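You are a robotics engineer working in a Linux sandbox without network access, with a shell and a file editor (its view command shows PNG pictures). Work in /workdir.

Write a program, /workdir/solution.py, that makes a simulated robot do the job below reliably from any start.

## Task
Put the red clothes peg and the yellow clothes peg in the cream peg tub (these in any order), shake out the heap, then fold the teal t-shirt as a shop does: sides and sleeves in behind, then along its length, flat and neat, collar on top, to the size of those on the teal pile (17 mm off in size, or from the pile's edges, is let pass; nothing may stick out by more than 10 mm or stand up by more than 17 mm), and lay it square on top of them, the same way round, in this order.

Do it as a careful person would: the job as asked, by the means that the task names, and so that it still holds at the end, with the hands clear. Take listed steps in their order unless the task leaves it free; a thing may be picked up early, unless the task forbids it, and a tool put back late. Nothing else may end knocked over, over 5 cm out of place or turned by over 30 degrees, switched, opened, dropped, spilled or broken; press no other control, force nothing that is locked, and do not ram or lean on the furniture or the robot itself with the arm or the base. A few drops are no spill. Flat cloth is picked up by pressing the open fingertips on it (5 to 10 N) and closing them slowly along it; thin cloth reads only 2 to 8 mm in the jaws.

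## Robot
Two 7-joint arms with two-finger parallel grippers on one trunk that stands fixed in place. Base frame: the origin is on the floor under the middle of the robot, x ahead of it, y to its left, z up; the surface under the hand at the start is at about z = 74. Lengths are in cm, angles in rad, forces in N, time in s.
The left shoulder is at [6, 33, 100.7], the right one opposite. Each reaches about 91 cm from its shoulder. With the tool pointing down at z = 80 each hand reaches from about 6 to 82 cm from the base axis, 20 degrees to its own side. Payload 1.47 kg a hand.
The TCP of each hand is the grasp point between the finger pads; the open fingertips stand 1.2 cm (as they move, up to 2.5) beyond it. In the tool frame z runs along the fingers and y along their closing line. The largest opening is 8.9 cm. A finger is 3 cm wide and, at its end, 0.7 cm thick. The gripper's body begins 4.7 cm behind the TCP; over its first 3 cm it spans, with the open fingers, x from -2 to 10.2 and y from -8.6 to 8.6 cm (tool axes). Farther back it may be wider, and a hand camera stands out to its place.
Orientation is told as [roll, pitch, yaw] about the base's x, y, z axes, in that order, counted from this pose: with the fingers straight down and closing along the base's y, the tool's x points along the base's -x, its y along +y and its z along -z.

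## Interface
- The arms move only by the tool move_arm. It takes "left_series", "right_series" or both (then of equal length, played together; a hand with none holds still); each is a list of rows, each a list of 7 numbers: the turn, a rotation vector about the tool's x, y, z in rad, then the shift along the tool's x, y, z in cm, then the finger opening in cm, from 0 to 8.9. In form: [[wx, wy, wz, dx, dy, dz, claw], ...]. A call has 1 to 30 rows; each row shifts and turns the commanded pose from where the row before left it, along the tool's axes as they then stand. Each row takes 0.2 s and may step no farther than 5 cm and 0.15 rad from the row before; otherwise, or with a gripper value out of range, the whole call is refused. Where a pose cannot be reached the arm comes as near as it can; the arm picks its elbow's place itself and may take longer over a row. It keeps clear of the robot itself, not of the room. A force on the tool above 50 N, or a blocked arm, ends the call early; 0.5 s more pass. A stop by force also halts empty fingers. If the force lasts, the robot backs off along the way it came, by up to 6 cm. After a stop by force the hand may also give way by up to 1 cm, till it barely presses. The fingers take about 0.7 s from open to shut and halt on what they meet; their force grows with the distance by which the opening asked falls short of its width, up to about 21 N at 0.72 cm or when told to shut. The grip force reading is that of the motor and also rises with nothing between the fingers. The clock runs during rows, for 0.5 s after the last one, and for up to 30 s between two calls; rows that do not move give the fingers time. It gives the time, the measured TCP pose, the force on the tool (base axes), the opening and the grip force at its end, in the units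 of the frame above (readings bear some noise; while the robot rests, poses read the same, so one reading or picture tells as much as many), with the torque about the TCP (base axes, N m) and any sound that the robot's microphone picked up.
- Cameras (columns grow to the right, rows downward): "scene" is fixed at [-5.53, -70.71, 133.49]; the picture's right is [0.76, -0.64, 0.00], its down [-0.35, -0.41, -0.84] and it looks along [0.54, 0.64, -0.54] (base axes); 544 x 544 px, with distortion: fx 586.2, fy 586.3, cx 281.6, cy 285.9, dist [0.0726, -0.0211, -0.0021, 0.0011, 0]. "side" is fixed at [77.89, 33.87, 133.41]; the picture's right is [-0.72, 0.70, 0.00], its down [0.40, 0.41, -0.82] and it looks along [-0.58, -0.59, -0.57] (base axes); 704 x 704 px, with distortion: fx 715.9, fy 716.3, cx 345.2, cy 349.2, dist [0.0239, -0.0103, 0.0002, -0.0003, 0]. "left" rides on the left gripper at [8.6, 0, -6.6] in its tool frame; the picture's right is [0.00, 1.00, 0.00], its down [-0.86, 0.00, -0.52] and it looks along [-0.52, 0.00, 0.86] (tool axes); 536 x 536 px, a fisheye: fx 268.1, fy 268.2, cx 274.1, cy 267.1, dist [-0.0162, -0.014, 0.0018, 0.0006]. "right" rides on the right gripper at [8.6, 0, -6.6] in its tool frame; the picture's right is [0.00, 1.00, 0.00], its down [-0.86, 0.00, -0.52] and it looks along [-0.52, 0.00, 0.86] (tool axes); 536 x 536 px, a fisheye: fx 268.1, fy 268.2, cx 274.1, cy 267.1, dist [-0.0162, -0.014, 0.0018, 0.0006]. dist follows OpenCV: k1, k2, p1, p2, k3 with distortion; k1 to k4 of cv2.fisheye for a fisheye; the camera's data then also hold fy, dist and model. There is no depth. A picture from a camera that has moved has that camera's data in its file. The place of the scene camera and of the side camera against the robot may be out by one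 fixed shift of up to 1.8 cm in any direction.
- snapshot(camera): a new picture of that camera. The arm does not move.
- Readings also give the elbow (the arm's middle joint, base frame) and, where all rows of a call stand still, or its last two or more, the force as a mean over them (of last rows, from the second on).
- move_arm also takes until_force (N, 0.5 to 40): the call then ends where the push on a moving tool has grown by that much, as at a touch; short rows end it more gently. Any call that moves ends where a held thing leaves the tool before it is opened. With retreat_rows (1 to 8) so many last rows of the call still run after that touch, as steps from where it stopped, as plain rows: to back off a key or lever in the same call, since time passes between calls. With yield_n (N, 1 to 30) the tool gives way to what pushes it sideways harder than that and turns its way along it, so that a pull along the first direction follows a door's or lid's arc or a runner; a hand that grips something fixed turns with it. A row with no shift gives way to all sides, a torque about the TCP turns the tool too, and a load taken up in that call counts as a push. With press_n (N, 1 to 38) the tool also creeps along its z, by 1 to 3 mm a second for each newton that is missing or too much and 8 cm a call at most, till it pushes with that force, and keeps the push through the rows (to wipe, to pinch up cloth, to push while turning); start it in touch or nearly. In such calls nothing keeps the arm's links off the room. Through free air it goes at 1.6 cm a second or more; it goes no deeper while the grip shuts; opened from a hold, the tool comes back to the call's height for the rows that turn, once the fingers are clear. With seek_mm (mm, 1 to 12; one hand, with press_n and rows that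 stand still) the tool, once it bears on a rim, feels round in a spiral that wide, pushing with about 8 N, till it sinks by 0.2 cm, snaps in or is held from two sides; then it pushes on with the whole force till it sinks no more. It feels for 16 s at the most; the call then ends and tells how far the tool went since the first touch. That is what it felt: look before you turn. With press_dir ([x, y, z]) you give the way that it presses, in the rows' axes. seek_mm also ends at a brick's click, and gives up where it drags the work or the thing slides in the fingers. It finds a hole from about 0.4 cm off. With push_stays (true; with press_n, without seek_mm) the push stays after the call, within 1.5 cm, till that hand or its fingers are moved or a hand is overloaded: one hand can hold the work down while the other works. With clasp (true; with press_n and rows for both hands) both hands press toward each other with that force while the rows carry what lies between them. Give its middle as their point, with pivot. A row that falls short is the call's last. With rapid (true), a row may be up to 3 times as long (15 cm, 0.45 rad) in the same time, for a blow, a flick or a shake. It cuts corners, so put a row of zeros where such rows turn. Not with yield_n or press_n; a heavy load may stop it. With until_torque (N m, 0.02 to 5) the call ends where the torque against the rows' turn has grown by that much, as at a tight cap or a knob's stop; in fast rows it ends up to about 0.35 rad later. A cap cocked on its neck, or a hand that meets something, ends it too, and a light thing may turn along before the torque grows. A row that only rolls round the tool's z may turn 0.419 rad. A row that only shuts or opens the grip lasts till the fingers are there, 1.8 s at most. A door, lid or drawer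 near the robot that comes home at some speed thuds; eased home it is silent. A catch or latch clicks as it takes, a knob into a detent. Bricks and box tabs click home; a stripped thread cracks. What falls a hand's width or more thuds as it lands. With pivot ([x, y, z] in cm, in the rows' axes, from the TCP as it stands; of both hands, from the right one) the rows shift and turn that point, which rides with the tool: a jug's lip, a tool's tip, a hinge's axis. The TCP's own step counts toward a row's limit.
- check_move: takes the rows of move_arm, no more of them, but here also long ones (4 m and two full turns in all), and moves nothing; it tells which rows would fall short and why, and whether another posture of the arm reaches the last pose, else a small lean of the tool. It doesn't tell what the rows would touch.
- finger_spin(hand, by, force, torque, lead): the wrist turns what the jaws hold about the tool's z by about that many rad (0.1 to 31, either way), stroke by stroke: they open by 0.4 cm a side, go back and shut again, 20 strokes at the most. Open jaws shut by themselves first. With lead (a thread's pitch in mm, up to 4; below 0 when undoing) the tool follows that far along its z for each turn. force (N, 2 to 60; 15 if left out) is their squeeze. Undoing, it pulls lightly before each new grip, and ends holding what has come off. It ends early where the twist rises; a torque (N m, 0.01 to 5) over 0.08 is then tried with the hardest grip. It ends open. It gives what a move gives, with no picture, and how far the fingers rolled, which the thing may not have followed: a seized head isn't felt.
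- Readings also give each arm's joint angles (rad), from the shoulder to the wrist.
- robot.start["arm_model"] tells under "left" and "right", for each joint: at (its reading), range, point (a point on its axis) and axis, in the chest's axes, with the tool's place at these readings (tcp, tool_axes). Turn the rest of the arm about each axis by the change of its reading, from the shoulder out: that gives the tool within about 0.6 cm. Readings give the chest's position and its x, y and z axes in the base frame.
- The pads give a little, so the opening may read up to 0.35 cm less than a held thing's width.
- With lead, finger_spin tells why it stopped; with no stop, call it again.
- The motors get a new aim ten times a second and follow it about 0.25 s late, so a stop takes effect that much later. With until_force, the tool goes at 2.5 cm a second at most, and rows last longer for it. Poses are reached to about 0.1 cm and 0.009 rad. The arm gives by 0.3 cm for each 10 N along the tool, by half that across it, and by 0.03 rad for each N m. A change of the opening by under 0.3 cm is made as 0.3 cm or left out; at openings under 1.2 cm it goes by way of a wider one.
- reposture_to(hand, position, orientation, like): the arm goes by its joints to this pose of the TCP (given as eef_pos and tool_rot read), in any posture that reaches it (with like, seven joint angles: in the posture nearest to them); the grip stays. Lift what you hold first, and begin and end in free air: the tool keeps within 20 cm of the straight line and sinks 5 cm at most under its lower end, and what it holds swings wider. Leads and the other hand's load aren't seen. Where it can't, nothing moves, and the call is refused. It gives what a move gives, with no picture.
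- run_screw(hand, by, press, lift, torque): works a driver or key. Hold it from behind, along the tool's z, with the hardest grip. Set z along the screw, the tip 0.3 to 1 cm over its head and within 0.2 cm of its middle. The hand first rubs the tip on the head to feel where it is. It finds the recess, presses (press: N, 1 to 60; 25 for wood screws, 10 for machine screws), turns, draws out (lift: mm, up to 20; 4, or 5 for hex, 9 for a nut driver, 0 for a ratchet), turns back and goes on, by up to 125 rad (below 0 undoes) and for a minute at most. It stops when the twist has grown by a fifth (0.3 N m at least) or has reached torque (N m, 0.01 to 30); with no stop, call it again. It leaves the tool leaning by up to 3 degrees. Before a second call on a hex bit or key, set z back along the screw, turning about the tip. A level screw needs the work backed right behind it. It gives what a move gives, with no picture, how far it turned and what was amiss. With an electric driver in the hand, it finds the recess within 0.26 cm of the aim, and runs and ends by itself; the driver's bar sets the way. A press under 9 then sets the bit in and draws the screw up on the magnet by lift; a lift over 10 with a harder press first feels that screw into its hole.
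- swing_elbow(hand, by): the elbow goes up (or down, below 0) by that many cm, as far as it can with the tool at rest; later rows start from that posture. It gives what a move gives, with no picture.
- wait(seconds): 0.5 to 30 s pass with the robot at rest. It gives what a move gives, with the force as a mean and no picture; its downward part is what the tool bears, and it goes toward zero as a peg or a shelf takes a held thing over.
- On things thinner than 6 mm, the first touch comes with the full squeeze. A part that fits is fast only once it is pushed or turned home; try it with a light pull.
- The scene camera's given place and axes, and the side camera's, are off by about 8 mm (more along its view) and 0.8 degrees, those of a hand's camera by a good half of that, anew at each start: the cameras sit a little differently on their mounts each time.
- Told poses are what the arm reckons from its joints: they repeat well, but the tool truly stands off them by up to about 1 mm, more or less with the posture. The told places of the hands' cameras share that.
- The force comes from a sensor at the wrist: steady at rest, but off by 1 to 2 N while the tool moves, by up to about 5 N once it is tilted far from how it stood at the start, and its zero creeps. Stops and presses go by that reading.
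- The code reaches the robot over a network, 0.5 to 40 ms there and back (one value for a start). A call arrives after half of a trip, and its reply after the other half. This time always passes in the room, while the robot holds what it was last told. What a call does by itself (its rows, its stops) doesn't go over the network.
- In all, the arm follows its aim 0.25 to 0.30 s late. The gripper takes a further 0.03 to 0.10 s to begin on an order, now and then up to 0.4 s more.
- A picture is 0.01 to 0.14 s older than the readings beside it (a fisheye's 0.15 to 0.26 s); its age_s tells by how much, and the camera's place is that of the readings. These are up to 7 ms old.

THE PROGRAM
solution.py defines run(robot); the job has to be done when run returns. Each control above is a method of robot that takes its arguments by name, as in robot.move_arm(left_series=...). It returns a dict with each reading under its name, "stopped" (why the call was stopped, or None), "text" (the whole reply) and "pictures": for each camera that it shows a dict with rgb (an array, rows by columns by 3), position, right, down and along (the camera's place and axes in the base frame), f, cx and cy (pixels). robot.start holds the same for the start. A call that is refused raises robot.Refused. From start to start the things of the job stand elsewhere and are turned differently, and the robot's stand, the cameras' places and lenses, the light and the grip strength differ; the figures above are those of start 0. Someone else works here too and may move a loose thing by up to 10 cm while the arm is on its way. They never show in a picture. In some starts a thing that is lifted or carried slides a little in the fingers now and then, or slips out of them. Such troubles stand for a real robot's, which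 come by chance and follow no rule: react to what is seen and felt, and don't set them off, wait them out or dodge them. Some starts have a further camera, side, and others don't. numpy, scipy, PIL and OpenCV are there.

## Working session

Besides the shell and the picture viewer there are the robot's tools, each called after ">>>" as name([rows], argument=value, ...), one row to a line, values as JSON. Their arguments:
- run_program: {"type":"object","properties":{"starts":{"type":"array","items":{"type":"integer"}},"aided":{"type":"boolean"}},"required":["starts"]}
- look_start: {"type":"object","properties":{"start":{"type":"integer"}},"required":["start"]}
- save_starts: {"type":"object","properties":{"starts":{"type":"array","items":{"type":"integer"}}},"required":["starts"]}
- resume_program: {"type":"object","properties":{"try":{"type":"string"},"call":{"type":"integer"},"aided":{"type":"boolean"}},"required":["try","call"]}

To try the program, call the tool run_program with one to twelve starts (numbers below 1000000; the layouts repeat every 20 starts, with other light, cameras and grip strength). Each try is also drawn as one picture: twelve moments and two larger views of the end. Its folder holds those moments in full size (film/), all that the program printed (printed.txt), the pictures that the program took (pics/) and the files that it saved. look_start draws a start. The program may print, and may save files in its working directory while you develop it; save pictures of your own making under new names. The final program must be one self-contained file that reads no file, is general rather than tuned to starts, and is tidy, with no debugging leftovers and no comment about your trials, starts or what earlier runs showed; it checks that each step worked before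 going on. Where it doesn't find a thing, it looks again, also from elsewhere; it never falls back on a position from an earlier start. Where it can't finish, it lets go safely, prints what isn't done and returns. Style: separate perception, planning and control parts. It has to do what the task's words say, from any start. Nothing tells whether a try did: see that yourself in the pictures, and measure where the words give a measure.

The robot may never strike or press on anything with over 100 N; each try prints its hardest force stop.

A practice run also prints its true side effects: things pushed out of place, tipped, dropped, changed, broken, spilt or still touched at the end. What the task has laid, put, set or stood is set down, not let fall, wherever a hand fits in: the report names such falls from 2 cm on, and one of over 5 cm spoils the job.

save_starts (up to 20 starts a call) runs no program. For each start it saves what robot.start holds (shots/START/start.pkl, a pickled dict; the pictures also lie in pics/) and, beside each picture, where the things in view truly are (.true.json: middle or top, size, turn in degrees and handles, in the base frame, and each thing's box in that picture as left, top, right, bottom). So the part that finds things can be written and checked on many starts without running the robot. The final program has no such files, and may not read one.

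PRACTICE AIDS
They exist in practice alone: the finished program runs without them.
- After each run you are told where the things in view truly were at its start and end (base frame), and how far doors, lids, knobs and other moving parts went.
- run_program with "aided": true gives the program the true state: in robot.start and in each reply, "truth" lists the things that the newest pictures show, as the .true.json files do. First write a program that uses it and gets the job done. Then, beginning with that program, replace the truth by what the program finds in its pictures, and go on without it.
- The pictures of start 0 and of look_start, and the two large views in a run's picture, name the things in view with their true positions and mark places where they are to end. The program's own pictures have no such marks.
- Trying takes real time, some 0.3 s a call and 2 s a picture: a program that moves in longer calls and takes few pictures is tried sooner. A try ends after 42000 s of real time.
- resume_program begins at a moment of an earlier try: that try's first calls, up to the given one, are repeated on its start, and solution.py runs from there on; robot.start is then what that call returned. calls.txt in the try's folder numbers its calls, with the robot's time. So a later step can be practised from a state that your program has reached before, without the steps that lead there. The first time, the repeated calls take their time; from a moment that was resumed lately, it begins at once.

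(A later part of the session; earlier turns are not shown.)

```bash
cd /workdir && cat src/p7_job.py; cat dev/wrap.py dev/dry.py dev/b1.py dev/story.py
```

```text
# ---------------------------------------------------------------------------
# The job
# ---------------------------------------------------------------------------

PEG_SLOTS = {"red": 1.6, "yellow": -1.6}
PEG_TRIES, SPREAD_TRIES, FOLD_TRIES = 5, 16, 4
SURVEY_MIDDLE = {LEFT: np.array([45.0, 0.0, 0.0]), RIGHT: np.array([44.0, -48.0, 0.0])}
SURVEY_VIEWS = (((0, -5, 108), 0.5 * PI, 0), ((8, 0, 116), PI, 0), ((2, 5, 108), PI, 0.5), ((0, 7, 111), 1.45 * PI, 0))
SIDE_STROKE = 4


class Job:
    """The steps of the job. Each looks at its result, and raises Mishap or Unfinished if that is not right."""

    def __init__(self, robot):
        self.arms = Arms(robot)
        self.cameras = Cameras(robot, self.arms)
        self.board = self.board_home = self.workspace = None

    # Looking

    def survey(self, first_shots):
        """Calibrates both hand cameras from several sides and finds the board."""
        shots = {hand: [first_shots[hand]] for hand in HANDS}
        for offset, yaw, lean in SURVEY_VIEWS:
            self.arms.glide({hand: Pose.of_camera(SURVEY_MIDDLE[hand] + offset, yaw, lean * AHEAD) for hand in HANDS})
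            for hand in HANDS:
                shots[hand].append(self.cameras.picture(hand).data)
        for hand in HANDS:
            self.cameras.calibrate(hand, shots[hand])
        self.look_at_board()
        self.board_home = self.board

    def rise_to(self, goals):
        self.arms.glide({hand: [self.arms.aim[hand].but(z=max(self.arms.aim[hand].z, 88)), goal] for hand, goal in goals.items()})

    def views_of_board(self):
        """Pictures of the board and what is on it: from above, then from other places."""
        middle = np.array([*(self.board.origin if self.board else SURVEY_MIDDLE[RIGHT][:2]), 0])
        for offset, yaw in (((6, 0, 112), PI), ((8, 10, 120), PI), ((0, -6, 114), 0.6 * PI)):
            self.rise_to({LEFT: Pose.of((42, 18), 109.5, PI, opening=WIDE), RIGHT: Pose.of_camera(middle + offset, yaw)})
            yield self.cameras.picture(RIGHT)

    def search(self, name, find):
        for picture in self.views_of_board():
            found = find(picture)
            if found is not None:
                return found, picture
        raise Unfinished(f"the {name} was not found")

    def look_at_board(self):
        self.board, picture = self.search("board", find_board)
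        return picture

    def look_at_pile(self):
        return find_pile(self.look_at_board(), self.board) or self.search("pile", lambda picture: find_pile(picture, self.board))[0]

    def look_at_shirt(self):
        y = self.workspace.lane.world([45, 0])[1] if self.workspace else 0.0
        for x, z in ((45, 109.5), (40, 120)):
            self.rise_to({hand: Pose.of((x, y + SIDE[hand] * 13), z, PI, opening=WIDE) for hand in HANDS})
            for hand in HANDS:
                self.arms.settle_elbow(hand)
            pictures = [self.cameras.picture(hand) for hand in HANDS]
            self.workspace = Workspace(self.board, find_basin(pictures[0]))
            with suppress(Mishap):
                return Silhouette(pictures, self.board)
        raise Unfinished("the shirt was not found")

    # The pegs

    def put_peg_away(self, colour):
        for tries_left in range(PEG_TRIES, -1, -1):
            tub, picture = self.search("peg tub", find_tub)
            if peg_in_tub(picture, tub, colour):
                return
            if not tries_left:
                raise Unfinished(f"the {colour} peg is not in the tub")
            peg = find_peg(picture, colour) or self.search(f"{colour} peg", lambda picture: find_peg(picture, colour))[0]
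            try:
                self.pick_peg(peg, colour)
                self.set_peg_down(PEG_SLOTS[colour])
            except Mishap:
                self.drop_nothing()

    def pick_peg(self, peg, colour):
        def over(place):
            return Pose.of(place.origin, 85.5, PI + wrapped(place.angle, PI), opening=3.6)

        floor = BOARD_TOP if (np.abs(self.board.local(peg.origin)) < BOARD_HALF).all() else TABLE
        self.arms.reach({RIGHT: over(peg)})
        close_up = find_peg(self.cameras.picture(RIGHT), colour, floor)
        if close_up is None or distance(close_up.origin, peg.origin) > 3:
            raise Mishap("the peg has been moved")
        self.arms.reach({RIGHT: [over(close_up).but(z=82), over(close_up).but(z=floor + 2.6)]}, STEADY)
        self.arms.lower_to_touch(RIGHT, floor + 0.23, 6)
        self.arms.set_opening([RIGHT], 0)
        self.arms.carry({RIGHT: self.arms.aim[RIGHT].but(z=82.5)})

    def set_peg_down(self, slot):
        tub = find_tub(self.cameras.picture(RIGHT))
        for place in ((-6, 0), (-10, -5)):
            if tub is None:
                self.arms.carry({RIGHT: Pose.of(self.board.world((0, 10)) + place, 88, PI)})
                tub = find_tub(self.cameras.picture(RIGHT))
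        if tub is None:
            raise Mishap("the peg tub is not in view")
        tub = Place(tub.origin, wrapped(tub.angle, PI / 2))
        above = Pose.of(tub.world([0, slot]), BOARD_TOP + TUB_HEIGHT + 1.6, PI + tub.angle)
        self.arms.carry({RIGHT: above})
        self.arms.carry({RIGHT: above.but(z=BOARD_TOP + 2.2)}, GENTLE)
        self.arms.lower_to_touch(RIGHT, BOARD_TOP + 0.2, 3)
        self.arms.set_opening([RIGHT], 2.4)
        self.arms.glide({RIGHT: self.arms.aim[RIGHT].but(z=86)}, STEADY)

    def drop_nothing(self):
        """After a mishap with a peg: sets it down if it is still held, and lets go."""
        if self.arms.holding():
            self.arms.lower_to_touch(RIGHT, TABLE + 0.2, 3)
            self.arms.let_go([RIGHT])

    # Spreading the shirt out

    def spread_out(self):
        """Takes the shirt up and lays it out until it lies flat on its face, hem far; gives its outline and frame."""
        shakes = lays = 0
        for _ in range(SPREAD_TRIES):
            seen = self.look_at_shirt()
            lying = seen.lying()
            if ready_to_fold(lying, self.workspace.lane):
                return seen, lying.place
            pinches = hem_pinches(lying.hem, lying.face_up) if lying and lays < 3 else {}
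            try:
                if pinches and all(self.workspace.can_pinch(pinch.at) for pinch in pinches.values()):
                    shakes, lays = 0, lays + 1
                    self.lay_by_hem(self.turn_round(pinches) if hands_would_cross(pinches) else pinches)
                else:
                    shakes, lays = shakes + 1, 0
                    spread_wide = box_around(seen.outline)[2] > 21
                    self.shake_out(end_pinches(seen, self.workspace, shakes % 3 == 0 or (shakes % 3 == 2 and spread_wide)))
            except Mishap:
                self.put_down()
        raise Unfinished("the shirt would not lie flat")

    def take_up(self, pinches, lane, along, z, widest=np.inf):
        starts, hold = self.workspace.plan_hold(pinches, lane)
        self.arms.pinch(starts, pinches)
        hold = hold._replace(span=min(distance(self.arms.aim[LEFT].at, self.arms.aim[RIGHT].at), widest))
        self.arms.carry(hold.lift_route(self.arms.aim, along, z))
        return hold

    def lay_down(self, hold, route):
        self.arms.carry(hold.route(*route))
        self.arms.stroke(hold.lane.along, dict.fromkeys(HANDS, 0.8), 3)

    def shake_out(self, pinches):
        """Shakes the shirt while it hangs slack, draws it taut, and lays it down toward the robot."""
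        hold = self.take_up(pinches, self.workspace.lane, 42, 113, widest=30)
        hold = hold._replace(span=max(hold.span, 26))
        jerks = hold.route(*[(45, 124), (45, 124), (41, 113), (41, 113)] * 3)
        self.arms.check_grip(HANDS, self.arms.play(jerks, rapid=True))
        taut, rows = hold._replace(span=46), int((46 - hold.span) / 0.7) + 1
        self.arms.play({hand: straight(self.arms.aim[hand], taut.pose(hand, 41, 113), rows) for hand in HANDS}, until_force=3)
        self.arms.check_grip(HANDS)
        hold = hold._replace(span=distance(self.arms.aim[LEFT].at, self.arms.aim[RIGHT].at) - 1.0)
        self.arms.carry(hold.route((43, 113), (60, 113), (62, 107), (45, 87.5), (28, 75.6)), 21)
        self.arms.let_go()

    def lay_by_hem(self, pinches):
        hold = self.take_up(pinches, self.workspace.lane, 16, 118.6)
        hold = hold._replace(span=hold.span + HEM_STRETCH)
        self.lay_down(hold, [(18, 115.6), (30, 108.6), (HEM_AT - 5.5, 76.6), (HEM_AT - 2, 74.9)])

    def turn_round(self, pinches):
        """Takes the hem with the hands changed over and puts it down crosswise; gives the pinches that can now be made."""
        lane = self.workspace.lane
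        crosswise = Place(lane.world([47, 0]), lane.angle + PI / 2)
        hold = self.take_up(changed_over(pinches), crosswise, -4, 114)
        self.lay_down(hold, [(-9.5, 107), (-9.5, 95), (5, 76.6), (8, 74.9)])
        hem = self.look_at_shirt().hem()
        if hem is None or distance(hem.mean(0), crosswise.world([10, 0])) > 6:
            raise Mishap("the hem did not come down flat")
        return hem_pinches(hem, face_up=True)

    def put_down(self):
        """After a mishap: lays what the hands still hold on the table and lets go."""
        aim, lane = self.arms.aim, self.workspace.lane
        lifted = [hand for hand in self.arms.holding() if aim[hand].z > 95]
        if len(lifted) == 1:
            hand, = lifted
            other, = set(HANDS) - {hand}
            self.rise_to({other: Pose.of((35, SIDE[other] * 42), 112, PI, opening=WIDE)})
            self.arms.glide({hand: Pose.of(lane.world([62, -SIDE[hand] * 4]), 120, PI)}, STEADY)
            self.arms.glide({hand: Pose.of(lane.world([28, SIDE[hand] * 10]), 76, PI)}, STEADY)
        elif lifted:
            hold = Hold(lane, min(distance(aim[LEFT].at, aim[RIGHT].at), 30), {hand: aim[hand].yaw for hand in HANDS})
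            self.arms.glide(hold.route((55, 105), (30, 77)), STEADY)
        self.arms.let_go()

    # Folding and stacking

    def fold_over(self, folds, rows, stroke):
        pinches = {hand: fold.pinch for hand, fold in folds.items()}
        self.arms.pinch(self.workspace.pinch_poses(pinches), pinches)
        paths = {hand: fold_path(hand, self.arms.aim[hand], fold, rows) for hand, fold in folds.items()}
        if not self.arms.play(paths, rapid=True):
            self.arms.glide({hand: path[-1].but(lean=UPRIGHT) for hand, path in paths.items()}, GENTLE)
        self.arms.stroke(pinches[LEFT].sweep, {hand: fold.height for hand, fold in folds.items()}, stroke)
        return self.look_at_shirt()

    def fold(self, seen, shirt):
        for side in (-1, 1):
            seen = self.fold_over(side_fold(seen, shirt, side), 10, SIDE_STROKE)
            if any(abs(max(side * seen.extent(shirt, 1, *band)) - CREASE) > 2.0 for band in ((4, 16), (24, 36))):
                raise Mishap("a side did not fold in straight")
        seen = self.fold_over(length_fold(seen, shirt), 14, 4)
        if np.ptp(seen.extent(shirt, 0, -6, 6)) > 25:
            raise Mishap("the shirt did not fold in half")
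        return seen

    def stack(self, seen, shirt):
        pile = self.look_at_pile()
        self.push_board(board_shift(self.board, pile.place, seen))
        pile = self.look_at_pile()
        packet = packet_frame(self.look_at_shirt(), shirt)
        pinches = packet_pinches(packet)
        starts, hold = self.workspace.plan_hold(pinches, pile.place)
        self.arms.pinch(starts, pinches)
        self.arms.carry({hand: [self.arms.aim[hand].moved(packet.along * along, up) for along, up in ((3, 8), (10, 22), (10, 28))]
                         for hand in HANDS})
        route = stacking_route(hold)
        self.arms.carry({hand: route[hand][0] for hand in HANDS}, 13)
        self.arms.carry({hand: route[hand][1:] for hand in HANDS}, GENTLE)
        self.arms.play(leaving_path(hold))
        self.look_at_pile()

    def push_board(self, shift):
        if abs(shift @ self.board.across) > 1.0:
            down, along, up = push_route(self.board, shift)
            self.arms.glide({RIGHT: down})
            self.arms.glide({RIGHT: along}, 7)
            self.arms.glide({RIGHT: up})

    def put_board_back(self):
        for _ in range(3):
            along, across = self.board.local(self.board_home.origin)
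            if abs(across) < 1.5 and abs(along) < 4.0:
                return
            self.push_board(self.board_home.origin - self.board.origin)
            self.look_at_board()
        raise Unfinished("the board is not back in its place")

    def fold_and_stack(self):
        for _ in range(FOLD_TRIES):
            try:
                seen, shirt = self.spread_out()
                self.stack(self.fold(seen, shirt), shirt)
                return
            except Mishap:
                self.put_down()
            finally:
                self.put_board_back()
        raise Unfinished("the shirt is not folded and on the pile")


def run(robot):
    job = Job(robot)
    try:
        job.survey(robot.start["pictures"])
        for colour in PEG_SLOTS:
            job.put_peg_away(colour)
        job.fold_and_stack()
    except (Unfinished, Mishap, robot.Refused) as trouble:
        job.arms.let_go()
        print("Not done:", trouble)


# ======================= development wrapper =======================
import os, sys, time, pickle, traceback
_LOG = open('log.txt', 'w'); _T0 = time.time()
np.set_printoptions(precision=2, suppress=True, linewidth=250)
def log(*a): print(*a, file=_LOG, flush=True)
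def start_no(): return int(os.getcwd().split('start')[-1].split('_')[0])
def where():
    names = []; f = sys._getframe(1)
    while f:
        if type(f.f_locals.get('self')).__name__ == 'Job' and not f.f_code.co_name.startswith('<'): names.append(f.f_code.co_name)
        f = f.f_back
    return [n for n in names[::-1] if n not in ('fold_and_stack', 'rise_to', 'views_of_board', 'search')] or ['-']
class Timeout(BaseException): pass
BUDGET = 9000
class Proxy:
    def __init__(s, r): s.r = r; s.start = r.start; s.Refused = r.Refused; s.n = 0; s.job = None; s.cam = 'side' if 'side' in r.start['pictures'] else 'scene'; s.truth = None
    def move_arm(s, **k):
        if time.time() - _T0 > BUDGET: raise Timeout()
        t0 = time.time(); r = s.r.move_arm(**k); s.n += 1; w = where()
        hs = [h for h in HANDS if h + '_series' in k]
        extra = ' | '.join(l for l in r['text'].split('\n') if not l.startswith(('time', 'left_', 'right_', 'chest')) and 'joints allow' not in l and not l.startswith('stopped'))
        log(f"#{s.n} t={r['time']} rt={time.time()-t0:.0f} n={len(k[hs[0]+'_series'])} {'/'.join(w[-2:])}", *[f"{h[0].upper()}{np.round(r[h+'_eef_pos'],1).tolist()} F{r[h+'_ft_force']} g{r[h+'_finger_gap']} e{np.round(r[h+'_elbow']).astype(int).tolist()}" for h in hs],
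            *[f'{a}={b}' for a, b in k.items() if 'series' not in a and a != 'rapid'], (r['stopped'] or '')[:90], extra[:250])
        if s.job and s.job.arms.holding() and any(r[h + '_finger_gap'] > .08 for h in hs) and 'peg' not in ''.join(w) and 'press_n' not in k: s.outside(w[-1])
        return r
    def reposture_to(s, **k):
        t0 = time.time()
        try: r = s.r.reposture_to(**k)
        except s.Refused as e: log('   reposture refused', e); raise
        s.n += 1; h = k['hand']; log(f"#{s.n} t={r['time']} rt={time.time()-t0:.0f} reposture {h}", s.job.arms.reading[h + '_joint angles'], '->', r[h + '_joint angles'], r[h + '_elbow'], np.subtract(r[h + '_eef_pos'], k['position']))
        return r
    def outside(s, tag):
        r = s.r.snapshot(camera=s.cam); s.n += 1
        cv2.imwrite(f'o{s.n:03d}_{tag}.jpg', r['pictures'][s.cam]['rgb'][..., ::-1])
    def snapshot(s, camera):
        r = s.r.snapshot(camera=camera); s.n += 1; w = where(); s.truth = r.get('truth')
        pickle.dump(dict(r['pictures'][camera], truth=r.get('truth'), mount=s.job.cameras.mounts[camera], gap=s.job.arms.gap(camera), board=s.job.board and tuple(s.job.board), where=w), open(f'v{s.n:03d}_{camera}.pkl', 'wb'))
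        t = [t for t in r.get('truth') or [] if t['name'] == 'teal t-shirt']
        log(f'#{s.n} snap {camera}', '/'.join(w[-2:]), {k: t[0][k] for k in ('own_corners', 'neck', 'lies_open', 'top_z') if k in t[0]} if t and camera == RIGHT and 'peg' not in ''.join(w) and 'survey' not in w else '')
        if camera == RIGHT and ('look_at_shirt' in w or 'stack' in w): s.outside('look')
        return r
def _spy(owner, name, show):
    f = getattr(owner, name) if isinstance(owner, type) else owner[name]
    def g(*a, **k):
        r = f(*a, **k); log('   >', name, show(r, *a)); return r
    if isinstance(owner, type): setattr(owner, name, g)
    else: owner[name] = g
_spy(Silhouette, 'lying', lambda r, s: r and ('UP' if r.face_up else 'dn', 'FLAT' if r.flat else 'hem', round(distance(*r.hem), 1), r.place.origin, round(wrapped(r.place.angle - PI), 3)))
_spy(globals(), 'hands_would_cross', lambda r, *a: ('TURN' if r else 'HEM', [p.at for p in a[0].values()]))
_spy(globals(), 'side_fold', lambda r, s, sh, side: (side, [s.extent(sh, 1, *band) for band in ((2, 8), (10, 20), (24, 30), (32, 38))]))
_spy(globals(), 'length_fold', lambda r, s, sh: (0, [s.extent(sh, 1, *band) for band in ((2, 8), (10, 20), (24, 30), (32, 38))]))
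_spy(globals(), 'end_pinches', lambda r, *a: (a[2], [p.at for p in r.values()]))
_spy(globals(), 'find_pile', lambda r, *a: r)
_spy(globals(), 'find_board', lambda r, *a: r)
_spy(globals(), 'packet_frame', lambda r, s, sh: (r, 'len', s.extent(r, 0, 4.5, 6), s.extent(r, 0, -6, -4.5), 'w', s.extent(r, 1, 2, 6), s.extent(r, 1, 12, 16)))
_mi = Mishap.__init__
def _mishap(s, *a): log('   !! Mishap', a, where()); _mi(s, *a)
Mishap.__init__ = _mishap
_ji = Job.__init__
def _job(s, robot): _ji(s, robot); robot.job = s
Job.__init__ = _job
_run = run
def variant(n): pass
def main(p): _run(p)
def run(robot):
    variant(start_no())
    try: main(Proxy(robot))
    except Timeout: log('TIMEOUT'); print('dev timeout')
    except Exception: log(traceback.format_exc()); print('CRASH')
    log('END', round(time.time() - _T0))

def fake(job, kind, place, printed=False):
    half = [(0, 15.9), (26.5, 16), (25.5, 18.5), (32, 22.5), (40.3, 12.5), (43.5, 5.3), (42.3, 2.7)]
    poly = np.array(half + [(42, 0)] + [(v, -u) for v, u in half[::-1]], np.float32)
    s = Silhouette.__new__(Silhouette); v = TopView.__new__(TopView); v.cell = .15; v.corner = np.array([12., -42.])
    x, y = np.meshgrid(np.arange(12, 84, .15), np.arange(-42, 42, .15), indexing='ij'); v.points = np.stack([x, y], -1)
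    m = np.zeros(x.shape, np.uint8); cv2.fillPoly(m, [np.round(v.cells(place.world(poly))[:, ::-1]).astype(np.int32)], 1); m = m > 0
    a, c = np.moveaxis(place.local(v.points), -1, 0)
    m &= {'flat': a > -9, 'flap': a < 31, 'short': a < 22, 'f1': c > -9.3, 'f2': abs(c) < 9.3, 'packet': (abs(c) < 9.3) & (a > 21.8), 'rope': abs(c) < 4}[kind]
    s.view = v; s.outline = v.outline(m); s.points = v.points[m]; s.field = np.clip(v.depth(m) / OUTLINE_PLAY, -1, 1)
    s.printed = v.points[m & (abs(a - 20) < 1.5) & (abs(c - 2.6) < 2) & printed]
    return s
_look = Job.look_at_shirt
SCRIPT = []
def _fake_look(self):
    _look(self); kind, x, dy, a, pr = SCRIPT.pop(0)
    return fake(self, kind, Place(self.workspace.lane.world([x, dy]), a + self.workspace.lane.angle), pr)
Job.look_at_shirt = _fake_look
Arms.holding = lambda s: [h for h in HANDS if s.aim[h].opening == 0]
Proxy.outside = lambda s, t: None
_pp = packet_pinches
packet_pinches = lambda p: {h: q._replace(floor=83) for h, q in _pp(p).items()}
_play = Arms.play
def _dry_play(s, paths, **o):
    if 'press_n' in o and s.aim[LEFT].z > 80: o.pop('press_n')
    return _play(s, paths, **o)
Arms.play = _dry_play
def script(k):
    A = [('flap', 50, 0, PI, False)]; B = [('flap', 50, 0, PI, True), ('short', 47, 10, -PI / 2, True)]
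    C = [('flat', 68, 0, PI, True), ('short', 47, 10, -PI / 2, True)]
    D = [('flap', 42, -19, PI / 2, True)]; E = [('flap', 42, 18, -PI / 2, True)]; F = [('flap', 26, 0, 0, True)]
    T = [('flat', 68, 0, PI, False), ('f1', 68, 0, PI, False), ('f2', 68, 0, PI, False), ('packet', 68, 0, PI, False), ('packet', 68, 0, PI, False)]
    S = [('rope', 69, 0, PI + .1, False)]
    return [S + B + T, C + T, S + A + T, B + T, D + E + T, F + C + T][k]
_carry = Job.lay_down
def _lay_down(self, hold, route):
    if abs(hold.lane.angle) > 1:
        for z in (107, 95):
            for c in (-12, -15, -18, -21):
                P = {h: straight(self.arms.aim[h], hold.pose(h, c, z), 8) for h in HANDS}
                t = self.arms.robot.r.check_move(**{h + '_series': rows_along([self.arms.aim[h]] + P[h]) for h in HANDS})['text']
                log('   check', z, c, t[:130].replace('\n', ' '))
    _carry(self, hold, route)
Job.lay_down = _lay_down
_fo = Job.fold_over
_fp = fold_path
def main(p):
    global ELBOW_OUT
    job = Job(p); job.survey(p.start['pictures']); k = ORDER.index(start_no())
    ELBOW_OUT = [0.5, 0.5, 0.0, 0.0, 0.5, 1.0][k]
    SCRIPT[:] = script(k)
    seen, shirt = job.spread_out()
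    for side in (-1, 1): seen = job.fold_over(side_fold(seen, shirt, side), 10, 4)
    folds = length_fold(seen, shirt); pinches = {hand: fold.pinch for hand, fold in folds.items()}
    pinch = job.arms.pinch
    def pinch_and_check(*a):
        pinch(*a)
        for dx in (1.5, 3, 4.5, 6):
            P = {h: fold_path(h, job.arms.aim[h], f._replace(landing=f.landing - (dx, 0)), 14) for h, f in folds.items()}
            log('   check fold', dx, p.r.check_move(**{h + '_series': rows_along([job.arms.aim[h]] + P[h]) for h in HANDS})['text'][:130].replace('\n', ' '))
    job.arms.pinch = pinch_and_check
    seen = job.fold_over(folds, 14, 4); job.arms.pinch = pinch
    try: job.stack(seen, shirt)
    finally: job.put_board_back()
ORDER = [18, 13, 2, 10, 3, 6]
BUDGET = 1500

ORDER = [0, 1, 2, 6, 15, 17, 3, 8, 10, 13, 16, 18]
def variant(n):
    global SHOULDER_GRIP
    SHOULDER_GRIP = [10.8, 12.5, 14.0][ORDER.index(n) % 3]; log('SHOULDER_GRIP', SHOULDER_GRIP)
def _fold(self, seen, shirt):
    for second, side in enumerate((-1, 1)):
        seen = self.fold_over(side_fold(seen, shirt, side, CREASE, second), 10)
        log('   > side', [seen.extent(shirt, 1, *band) for band in ((2, 8), (10, 20), (24, 30), (32, 38))])
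    seen = self.fold_over(length_fold(seen, shirt), 14)
    log('   > length', seen.extent(shirt, 0, -6, 6))
    return seen
Job.fold = _fold
BUDGET = 9000
import sys,re
for d in sys.argv[1:]:
    out=[]
    for l in open(d+'/log.txt'):
        if l.startswith('SHOULDER') or l.startswith('VAR'): out.append(l.strip())
        m=re.match(r'#(\d+) snap right (\S*look_at_shirt)',l)
        if m: out.append('['+m[1]+']')
        if '> fit' in l: out.append(l.split("('")[1][0]+('-' if 'None' in l else l.split(', ')[1].strip(')\n').replace('0.','.')))
        if '> lying' in l and 'None' not in l: out.append('UP' if 'np.True_' in l else 'dn')
        if '> plan_edge_hold' in l: out.append(l.split('(')[1].split(',')[0].strip("'").upper())
        if '> end_pinches' in l: out.append('ENDS'+('*' if 'True' in l else ''))
        m=re.search(r'shake_out L\[([^\]]*)\] F(\S+ \S+ \S+) g(\S+) R\[([^\]]*)\] F(\S+ \S+ \S+) g(\S+) until',l)
        if m:
            a,b=[[float(v) for v in m[k].split(',')] for k in (1,4)]; out.append(f'span{((a[0]-b[0])**2+(a[1]-b[1])**2)**.5:.0f}/g{m[3]},{m[6]}')
        if '!! Mishap' in l: out.append('!!'+l.split("'")[1][:22]+'@'+l.strip().split("'")[-2])
        if '> side' in l: out.append('side')
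        if '> length' in l: out.append('len')
        if l.startswith(('END','TIMEOUT','Traceback')): out.append(l.strip())
    print(d.split('/')[-1],' '.join(out),'\n')
```

```bash
cd /workdir && for s in 18 13 2 10 3 6; do echo "== $s"; grep -E "reposture|check|out of reach|stopped|Mishap|force|END" runs/016_start$s/log.txt | grep -v until_force | cut -c1-210; done
```

```text
== 18
#16 t=14.4 rt=2 reposture left [0.616, -0.122, -0.133, 1.737, -0.012, 1.524, 0.485] -> [0.487, -0.122, -0.014, 1.738, 0.002, 1.524, 0.473] [7.51, 32.3, 130.41] [-0.01  0.02  0.  ]
#27 t=41.8 rt=3 reposture left [0.82, 0.014, -0.215, 1.588, 0.005, 1.543, 0.606] -> [0.82, 0.012, -0.213, 1.588, 0.005, 1.543, 0.606] [10.58, 29.72, 129.9] [-0.01  0.    0.01]
   check 107 -12 every row is in reach
   check 107 -15 every row is in reach
   check 107 -18 every row is in reach
   check 107 -21 left hand would fall short: row 8 (row 8: the arm would meet the other arm; short by 0.6 cm and 0.0 rad; no clear posture reaches 
   check 95 -12 every row is in reach
   check 95 -15 every row is in reach
   check 95 -18 every row is in reach
   check 95 -21 every row is in reach
#36 t=58.3 rt=4 reposture left [0.768, 0.024, -0.152, 1.576, 0.005, 1.545, 0.614] -> [0.768, 0.023, -0.152, 1.578, 0.005, 1.543, 0.613] [10.79, 29.51, 129.93] [ 0.    0.02 -0.03]
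#45 t=77.6 rt=3 reposture left [0.524, 0.014, 0.094, 1.588, 0.002, 1.536, 0.616] -> [0.524, 0.016, 0.094, 1.587, 0.002, 1.538, 0.618] [10.71, 29.69, 129.91] [ 0.04 -0.01 -0.03]
#46 t=80.9 rt=12 reposture right [-0.894, 1.152, 2.251, 1.733, -0.963, 2.096, 1.154] -> [0.332, -0.223, -0.024, 1.836, -0.005, 1.525, 0.3] [4.8, -33.59, 130.41] [ 0.04 -0.05  0.04]
#54 t=99.1 rt=11 reposture right [-1.895, 0.323, 2.374, 1.826, -0.223, 1.555, 0.51] -> [0.335, -0.215, -0.024, 1.829, -0.009, 1.529, 0.316] [5.0, -33.51, 130.4] [ 0.02 -0.01  0.06]
#62 t=112.2 rt=4 reposture left [-0.253, 0.028, 0.89, 1.581, -0.024, 1.543, 0.634] -> [0.127, 0.021, 0.501, 1.583, -0.014, 1.539, 0.625] [10.9, 29.79, 129.9] [ 0.01 -0.03 -0.06]
#63 t=112.9 rt=3 reposture right [0.351, -0.222, -0.042, 1.838, -0.009, 1.524, 0.312] -> [0.351, -0.222, -0.042, 1.838, -0.009, 1.524, 0.312] [4.81, -33.7, 130.4] [-0.01  0.    0.01]
   check fold 1.5 right hand would fall short: row 14, 15 (row 14: the arm would meet the robot's body; short by 0.6 cm and 0.0 rad; another posture
   check fold 3 right hand would fall short: row 14, 15 (row 14: the arm would meet the robot's body; short by 1.5 cm and 0.0 rad; another posture
   check fold 4.5 right hand would fall short: row 14, 15 (row 14: the arm would meet the robot's body; short by 2.2 cm and 0.0 rad; another posture
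   check fold 6 right hand would fall short: row 14, 15 (row 14: the arm would meet the robot's body; short by 3.5 cm and 0.0 rad; another posture
#68 t=121.5 rt=13 n=15 fold_over L[26.7, 2.0, 78.7] F[0.3, 0.0, 0.2] g0.0 e[3, 26, 129] R[24.6, -10.6, 79.5] F[-0.2, -0.1, 0.0] g0.0 e[-4, -31, 129]  right hand out of reach, approached as far as the arm can: r
#71 t=128.4 rt=3 reposture left [0.38, 0.021, 0.243, 1.58, -0.003, 1.545, 0.628] -> [0.38, 0.021, 0.243, 1.58, -0.003, 1.545, 0.627] [10.81, 29.7, 129.88] [0.01 0.01 0.01]
#72 t=129.6 rt=3 reposture right [0.696, -0.23, -0.335, 1.829, -0.073, 1.532, 0.368] -> [0.332, -0.215, -0.023, 1.829, -0.002, 1.531, 0.305] [5.02, -33.52, 130.4] [0.   0.01 0.  ]
#83 t=146.5 rt=2 reposture left [0.443, 0.021, 0.178, 1.578, -0.003, 1.545, 0.625] -> [0.443, 0.021, 0.178, 1.58, -0.002, 1.545, 0.625] [10.79, 29.68, 129.91] [-0.01  0.01  0.01]
#84 t=147.6 rt=3 reposture right [0.721, -0.236, -0.353, 1.834, -0.084, 1.531, 0.38] -> [0.394, -0.22, -0.075, 1.836, -0.019, 1.527, 0.321] [5.0, -33.8, 130.41] [-0.01  0.01 -0.04]
#97 t=176.3 rt=25 n=3 put_board_back/push_board R[45.2, -37.8, 89.1] F[0.1, -0.2, -0.1] g8.87 e[7, -34, 130] stopped in row 3 (right hand): the held thing left the tool; the commanded pose is now the 
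END 1041
== 13
#16 t=15.9 rt=2 reposture left [0.489, -0.122, -0.012, 1.738, -0.003, 1.525, 0.476] -> [0.489, -0.122, -0.012, 1.738, -0.003, 1.525, 0.476] [7.49, 32.3, 130.39] [ 0.   -0.01  0.  ]
   check 107 -12 every row is in reach
   check 107 -15 every row is in reach
   check 107 -18 every row is in reach
   check 107 -21 left hand would fall short: row 8 (row 8: the arm would meet the other arm; short by 1.6 cm and 0.0 rad; no clear posture reaches 
   check 95 -12 every row is in reach
   check 95 -15 every row is in reach
   check 95 -18 every row is in reach
   check 95 -21 every row is in reach
#25 t=33.9 rt=3 reposture left [0.559, -0.019, 0.026, 1.627, 0.0, 1.534, 0.583] -> [0.559, -0.021, 0.028, 1.628, 0.0, 1.532, 0.583] [9.91, 30.39, 130.1] [-0.01  0.   -0.03]
#34 t=53.9 rt=2 reposture left [0.3, -0.01, 0.288, 1.614, 0.007, 1.539, 0.585] -> [0.3, -0.01, 0.288, 1.613, 0.007, 1.541, 0.585] [10.11, 30.2, 130.02] [-0.01  0.    0.01]
#35 t=55.0 rt=3 reposture right [0.632, -0.213, -0.25, 1.822, -0.051, 1.525, 0.389] -> [0.356, -0.206, -0.012, 1.822, 0.0, 1.524, 0.344] [5.19, -33.4, 130.5] [-0.02  0.01 -0.01]
#43 t=69.5 rt=3 reposture left [0.354, -0.012, 0.237, 1.618, 0.0, 1.536, 0.588] -> [0.356, -0.01, 0.239, 1.616, 0.0, 1.536, 0.59] [10.09, 30.21, 130.11] [-0.03 -0.1  -0.01]
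#44 t=72.8 rt=11 reposture right [-1.752, 0.344, 2.292, 1.815, -0.255, 1.56, 0.572] -> [0.34, -0.202, -0.002, 1.82, 0.002, 1.524, 0.34] [5.31, -33.29, 130.49] [ 0.06 -0.08  0.05]
#52 t=85.0 rt=2 reposture right [0.36, -0.201, -0.019, 1.819, 0.0, 1.525, 0.344] -> [0.36, -0.199, -0.019, 1.815, 0.0, 1.527, 0.342] [5.4, -33.3, 130.51] [0.03 0.03 0.02]
   check fold 1.5 right hand would fall short: row 14, 15 (row 14: the arm would meet the robot's body; short by 0.4 cm and 0.0 rad; another posture
   check fold 3 right hand would fall short: row 14, 15 (row 14: the arm would meet the robot's body; short by 1.1 cm and 0.0 rad; another posture
   check fold 4.5 right hand would fall short: row 14, 15 (row 14: the arm would meet the robot's body; short by 2.1 cm and 0.0 rad; another posture
   check fold 6 right hand would fall short: row 14, 15 (row 14: the arm would meet the robot's body; short by 2.3 cm and 0.0 rad; another posture
#57 t=94.5 rt=13 n=15 fold_over L[26.5, 2.7, 78.8] F[-0.2, -0.2, 0.1] g0.0 e[2, 26, 129] R[24.7, -9.9, 79.2] F[-1.0, -0.8, -0.3] g0.0 e[-3, -31, 129]  right hand out of reach, approached as far as the arm can: 
#60 t=100.1 rt=2 reposture left [0.391, -0.009, 0.197, 1.611, 0.005, 1.543, 0.59] -> [0.391, -0.009, 0.197, 1.607, 0.005, 1.545, 0.59] [10.11, 30.22, 129.99] [-0.02 -0.02  0.09]
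#61 t=101.3 rt=3 reposture right [0.689, -0.218, -0.3, 1.82, -0.066, 1.529, 0.401] -> [0.363, -0.204, -0.019, 1.817, -0.007, 1.529, 0.347] [5.32, -33.38, 130.51] [ 0.07 -0.03  0.07]
#72 t=117.4 rt=2 reposture left [0.379, -0.016, 0.208, 1.62, 0.003, 1.536, 0.588] -> [0.379, -0.016, 0.208, 1.62, 0.003, 1.536, 0.588] [9.9, 30.31, 130.09] [0.   0.   0.01]
#73 t=119.3 rt=4 reposture right [0.691, -0.211, -0.307, 1.817, -0.063, 1.529, 0.394] -> [0.351, -0.201, -0.012, 1.819, -0.002, 1.527, 0.339] [5.29, -33.29, 130.49] [-0.02 -0.04  0.02]
   !! Mishap ('the shirt does not lie where it should',) ['stack']
#78 t=127.1 rt=38 n=3 put_board_back/push_board R[41.7, -33.5, 90.5] F[0.2, -0.6, -1.0] g8.72 e[2, -34, 130] stopped in row 3 (right hand): the held thing left the tool; the commanded pose is now the 
    raise Mishap("the shirt does not lie where it should")
<run_path>.Mishap: the shirt does not lie where it should
END 1006
== 2
#16 t=17.0 rt=5 reposture right [-0.344, -0.169, 0.733, 1.735, 0.113, 1.532, 0.375] -> [0.464, -0.122, 0.01, 1.738, 0.002, 1.525, 0.473] [7.5, -32.2, 130.41] [-0.01  0.03 -0.01]
#27 t=44.4 rt=3 reposture left [1.019, -0.038, -0.44, 1.642, -0.014, 1.538, 0.579] -> [0.599, -0.037, -0.03, 1.644, 0.0, 1.536, 0.569] [9.6, 30.81, 130.18] [-0.03  0.03 -0.04]
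#36 t=62.5 rt=4 reposture right [0.082, -0.195, 0.246, 1.805, 0.047, 1.529, 0.326] -> [0.356, -0.187, 0.005, 1.801, 0.0, 1.531, 0.368] [5.7, -33.09, 130.5] [ 0.03 -0.02  0.02]
#44 t=75.9 rt=7 reposture right [-0.691, -0.342, 0.86, 1.81, 0.255, 1.553, 0.136] -> [0.354, -0.201, 0.009, 1.819, 0.002, 1.52, 0.365] [5.3, -33.2, 130.49] [-0.04 -0.01  0.01]
#52 t=90.2 rt=3 reposture left [-0.103, -0.037, 0.663, 1.634, 0.021, 1.538, 0.555] -> [0.234, -0.03, 0.333, 1.634, 0.009, 1.538, 0.565] [9.61, 30.4, 130.11] [ 0.05  0.03 -0.01]
   check fold 1.5 right hand would fall short: row 15 (row 15: the arm would meet the robot's body; short by 0.8 cm and 0.0 rad; another posture of 
   check fold 3 right hand would fall short: row 14, 15 (row 14: the arm would meet the robot's body; short by 0.8 cm and 0.0 rad; another posture
   check fold 4.5 right hand would fall short: row 14, 15 (row 14: the arm would meet the robot's body; short by 1.7 cm and 0.0 rad; another posture
   check fold 6 right hand would fall short: row 14, 15 (row 14: the arm would meet the robot's body; short by 2.3 cm and 0.0 rad; another posture
#57 t=98.9 rt=13 n=15 fold_over L[26.2, 3.0, 78.7] F[-0.2, -0.3, 0.2] g0.0 e[1, 26, 129] R[24.8, -9.7, 79.1] F[1.2, -0.1, -0.6] g0.0 e[-3, -30, 129]  right hand out of reach, approached as far as the arm can: r
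#60 t=104.9 rt=3 reposture right [0.752, -0.211, -0.333, 1.812, -0.07, 1.527, 0.422] -> [0.365, -0.199, 0.002, 1.812, 0.0, 1.525, 0.361] [5.39, -33.21, 130.5] [-0.03  0.02  0.03]
#71 t=122.3 rt=7 reposture right [0.634, -0.206, -0.236, 1.817, -0.047, 1.522, 0.405] -> [0.422, -0.199, -0.054, 1.817, -0.01, 1.522, 0.37] [5.48, -33.49, 130.5] [-0.02 -0.05  0.02]
END 930
== 10
#16 t=16.9 rt=6 reposture right [-0.26, -0.161, 0.658, 1.738, 0.096, 1.532, 0.391] -> [0.466, -0.124, 0.005, 1.738, -0.002, 1.527, 0.473] [7.42, -32.3, 130.4] [0.   0.   0.02]
   check 107 -12 every row is in reach
   check 107 -15 every row is in reach
   check 107 -18 left hand would fall short: row 7, 8 (row 7: the arm would meet the other arm; short by 1.1 cm and 0.0 rad; no clear posture reach
   check 107 -21 left hand would fall short: row 6, 7, 8 (row 6: the arm would meet the other arm; short by 1.4 cm and 0.0 rad; no clear posture re
   check 95 -12 every row is in reach
   check 95 -15 every row is in reach
   check 95 -18 every row is in reach
   check 95 -21 left hand would fall short: row 6, 7, 8 (row 6: the arm would meet the other arm; short by 1.7 cm and 0.0 rad; another posture of 
#33 t=52.4 rt=4 reposture left [0.241, -0.094, 0.255, 1.703, 0.024, 1.529, 0.492] -> [0.422, -0.089, 0.086, 1.703, 0.009, 1.529, 0.506] [8.2, 31.53, 130.31] [ 0.02  0.   -0.07]
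#34 t=53.8 rt=5 reposture right [0.951, -0.169, -0.463, 1.765, -0.073, 1.529, 0.499] -> [0.424, -0.154, 0.009, 1.772, 0.002, 1.522, 0.435] [6.61, -32.7, 130.51] [-0.04  0.01 -0.03]
#42 t=72.5 rt=8 reposture right [-1.974, 0.187, 2.485, 1.759, -0.106, 1.534, 0.527] -> [0.393, -0.141, 0.031, 1.758, 0.01, 1.532, 0.426] [6.91, -32.41, 130.4] [0.03 0.01 0.06]
#50 t=85.2 rt=4 reposture left [-0.143, -0.106, 0.609, 1.702, 0.063, 1.531, 0.461] -> [0.469, -0.093, 0.04, 1.709, 0.005, 1.52, 0.51] [8.19, 31.71, 130.41] [ 0.    0.04 -0.02]
   check fold 1.5 every row is in reach
   check fold 3 right hand would fall short: row 15 (row 15: the arm would meet the robot's body; short by 0.4 cm and 0.0 rad; another posture of 
   check fold 4.5 right hand would fall short: row 15 (row 15: the arm would meet the robot's body; short by 0.9 cm and 0.0 rad; another posture of 
   check fold 6 right hand would fall short: row 14, 15 (row 14: the arm would meet the robot's body; short by 0.6 cm and 0.0 rad; another posture
#58 t=99.7 rt=3 reposture right [0.719, -0.152, -0.255, 1.761, -0.042, 1.529, 0.468] -> [0.431, -0.147, 0.005, 1.761, -0.003, 1.529, 0.438] [6.78, -32.6, 130.5] [-0.02  0.04  0.01]
END 867
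== 3
#16 t=16.5 rt=3 reposture left [0.724, -0.122, -0.227, 1.737, -0.03, 1.527, 0.501] -> [0.585, -0.12, -0.098, 1.737, -0.014, 1.527, 0.489] [7.72, 32.51, 130.39] [-0.01  0.01 -0.01]
#25 t=36.5 rt=3 reposture left [1.066, -0.091, -0.508, 1.691, -0.045, 1.531, 0.562] -> [0.595, -0.079, -0.065, 1.689, -0.005, 1.531, 0.529] [8.6, 31.61, 130.3] [-0.01 -0.02  0.02]
#26 t=38.6 rt=5 reposture right [-0.724, -0.307, 0.951, 1.763, 0.248, 1.562, 0.204] -> [0.431, -0.155, -0.01, 1.77, -0.002, 1.529, 0.426] [6.59, -32.81, 130.5] [0.02 0.05 0.05]
#35 t=59.6 rt=4 reposture right [1.216, -0.223, -0.698, 1.778, -0.141, 1.534, 0.532] -> [0.44, -0.166, -0.026, 1.784, -0.003, 1.524, 0.407] [6.39, -32.99, 130.48] [-0.03 -0.04 -0.02]
#43 t=72.8 rt=8 reposture right [-0.51, -0.239, 0.808, 1.765, 0.169, 1.545, 0.283] -> [0.452, -0.159, -0.019, 1.773, -0.007, 1.525, 0.438] [6.6, -32.8, 130.51] [-0.01 -0.01 -0.06]
#51 t=88.2 rt=11 reposture left [-1.236, 0.288, 1.962, 1.689, -0.267, 1.566, 0.744] -> [0.501, -0.082, 0.019, 1.695, 0.002, 1.532, 0.525] [8.41, 31.58, 130.3] [0. 0. 0.]
#52 t=89.8 rt=6 reposture right [0.464, -0.155, -0.037, 1.772, -0.005, 1.524, 0.428] -> [0.464, -0.155, -0.037, 1.772, -0.005, 1.524, 0.428] [6.68, -32.91, 130.5] [ 0.    0.   -0.01]
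   check fold 1.5 every row is in reach
   check fold 3 right hand would fall short: row 15 (row 15: the arm would meet the robot's body; short by 0.4 cm and 0.0 rad; another posture of 
   check fold 4.5 right hand would fall short: row 15 (row 15: the arm would meet the robot's body; short by 0.8 cm and 0.0 rad; another posture of 
   check fold 6 right hand would fall short: row 14, 15 (row 14: the arm would meet the robot's body; short by 0.6 cm and 0.0 rad; another posture
#60 t=104.2 rt=3 reposture left [0.44, -0.093, 0.068, 1.703, 0.007, 1.525, 0.504] -> [0.442, -0.093, 0.068, 1.705, 0.007, 1.525, 0.506] [8.09, 31.6, 130.41] [-0.04 -0.04 -0.04]
#61 t=105.4 rt=4 reposture right [0.712, -0.154, -0.253, 1.763, -0.037, 1.527, 0.466] -> [0.454, -0.148, -0.021, 1.763, -0.002, 1.527, 0.435] [6.79, -32.7, 130.49] [ 0.01  0.   -0.01]
#72 t=123.1 rt=2 reposture left [0.487, -0.089, 0.024, 1.702, 0.003, 1.529, 0.51] -> [0.487, -0.089, 0.024, 1.7, 0.003, 1.529, 0.51] [8.29, 31.73, 130.3] [0.01 0.   0.  ]
#73 t=124.4 rt=3 reposture right [0.855, -0.166, -0.379, 1.772, -0.061, 1.524, 0.483] -> [0.447, -0.154, -0.017, 1.77, -0.003, 1.522, 0.429] [6.7, -32.81, 130.5] [ 0.05 -0.06  0.03]
END 818
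== 6
#16 t=16.0 rt=2 reposture left [0.307, -0.12, 0.154, 1.735, 0.017, 1.527, 0.459] -> [-0.054, -0.138, 0.482, 1.733, 0.061, 1.531, 0.422] [6.7, 30.6, 130.4] [-0.04 -0.02  0.05]
#20 t=21.2 rt=7 n=7 lay_by_hem/take_up L[27.6, 12.7, 76.4] F[0.2, -0.5, 0.9] g0.0 e[5, 28, 130] R[27.6, -16.6, 76.4] F[-0.9, 0.1, 1.7] g0.0 e[1, -27, 129] press_n=6 stopped in row 7 (left hand): the force on th
#25 t=35.0 rt=2 reposture left [-0.208, -0.115, 0.67, 1.702, 0.072, 1.529, 0.461] -> [-0.077, -0.103, 0.552, 1.7, 0.054, 1.529, 0.476] [7.59, 30.4, 130.3] [ 0.03  0.01 -0.01]
#26 t=36.1 rt=4 reposture right [-0.377, -0.206, 0.71, 1.765, 0.129, 1.536, 0.319] -> [-0.063, -0.168, 0.443, 1.765, 0.066, 1.531, 0.374] [5.89, -30.68, 130.4] [ 0.02 -0.06 -0.02]
   check 107 -12 every row is in reach
   check 107 -15 every row is in reach
   check 107 -18 every row is in reach
   check 107 -21 left hand would fall short: row 8 (row 8: the arm would meet the other arm; short by 1.7 cm and 0.0 rad; no clear posture reaches 
   check 95 -12 every row is in reach
   check 95 -15 every row is in reach
   check 95 -18 every row is in reach
   check 95 -21 every row is in reach
#35 t=52.8 rt=3 reposture left [-0.005, -0.101, 0.483, 1.703, 0.047, 1.525, 0.473] -> [-0.005, -0.103, 0.483, 1.705, 0.047, 1.524, 0.473] [7.6, 30.59, 130.28] [-0.03  0.   -0.02]
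#36 t=53.6 rt=2 reposture right [-0.164, -0.185, 0.524, 1.777, 0.094, 1.524, 0.342] -> [-0.061, -0.175, 0.436, 1.777, 0.075, 1.522, 0.36] [5.7, -30.82, 130.4] [-0.01  0.03  0.01]
#45 t=72.6 rt=6 reposture right [0.724, -0.157, -0.262, 1.766, -0.04, 1.527, 0.473] -> [-0.056, -0.169, 0.435, 1.766, 0.072, 1.529, 0.374] [5.89, -30.79, 130.41] [-0.03  0.06  0.02]
#53 t=86.4 rt=9 reposture right [-1.384, 0.401, 2.086, 1.758, -0.342, 1.587, 0.737] -> [-0.066, -0.173, 0.442, 1.772, 0.08, 1.525, 0.372] [5.8, -30.7, 130.4] [-0.03  0.03 -0.02]
#61 t=100.0 rt=8 reposture left [-1.065, 0.429, 1.899, 1.669, -0.4, 1.621, 0.85] -> [-0.07, -0.089, 0.55, 1.682, 0.044, 1.543, 0.48] [8.09, 30.4, 130.3] [ 0.01 -0.01  0.  ]
#62 t=100.8 rt=3 reposture right [0.044, -0.161, 0.349, 1.766, 0.056, 1.529, 0.389] -> [-0.054, -0.168, 0.435, 1.766, 0.07, 1.531, 0.375] [5.91, -30.8, 130.41] [-0.02  0.02  0.01]
   check fold 1.5 right hand would fall short: row 15 (row 15: the arm would meet the robot's body; short by 0.6 cm and 0.0 rad; another posture of 
   check fold 3 right hand would fall short: row 14 (row 14: the arm would meet the robot's body; short by 1.1 cm and 0.0 rad; another posture of 
   check fold 4.5 right hand would fall short: row 14 (row 14: the arm would meet the robot's body; short by 1.0 cm and 0.0 rad; another posture of 
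   check fold 6 right hand would fall short: row 14, 15 (row 14: the arm would meet the robot's body; short by 2.3 cm and 0.0 rad; another posture
#70 t=115.2 rt=4 reposture left [0.421, -0.096, 0.082, 1.71, 0.009, 1.522, 0.506] -> [0.037, -0.106, 0.438, 1.71, 0.047, 1.522, 0.476] [7.49, 30.7, 130.3] [-0.03 -0.03  0.01]
#71 t=116.9 rt=6 reposture right [0.716, -0.155, -0.253, 1.765, -0.038, 1.529, 0.466] -> [-0.054, -0.168, 0.433, 1.765, 0.072, 1.529, 0.368] [5.89, -30.81, 130.4] [ 0.03 -0.01  0.01]
#82 t=133.1 rt=2 reposture left [-0.056, -0.103, 0.532, 1.698, 0.051, 1.532, 0.473] -> [-0.056, -0.103, 0.532, 1.698, 0.051, 1.532, 0.473] [7.59, 30.41, 130.3] [0. 0. 0.]
#83 t=134.8 rt=4 reposture right [0.117, -0.154, 0.281, 1.765, 0.042, 1.525, 0.394] -> [-0.04, -0.162, 0.419, 1.765, 0.066, 1.527, 0.374] [6.1, -30.91, 130.4] [0.   0.01 0.01]
END 627
```

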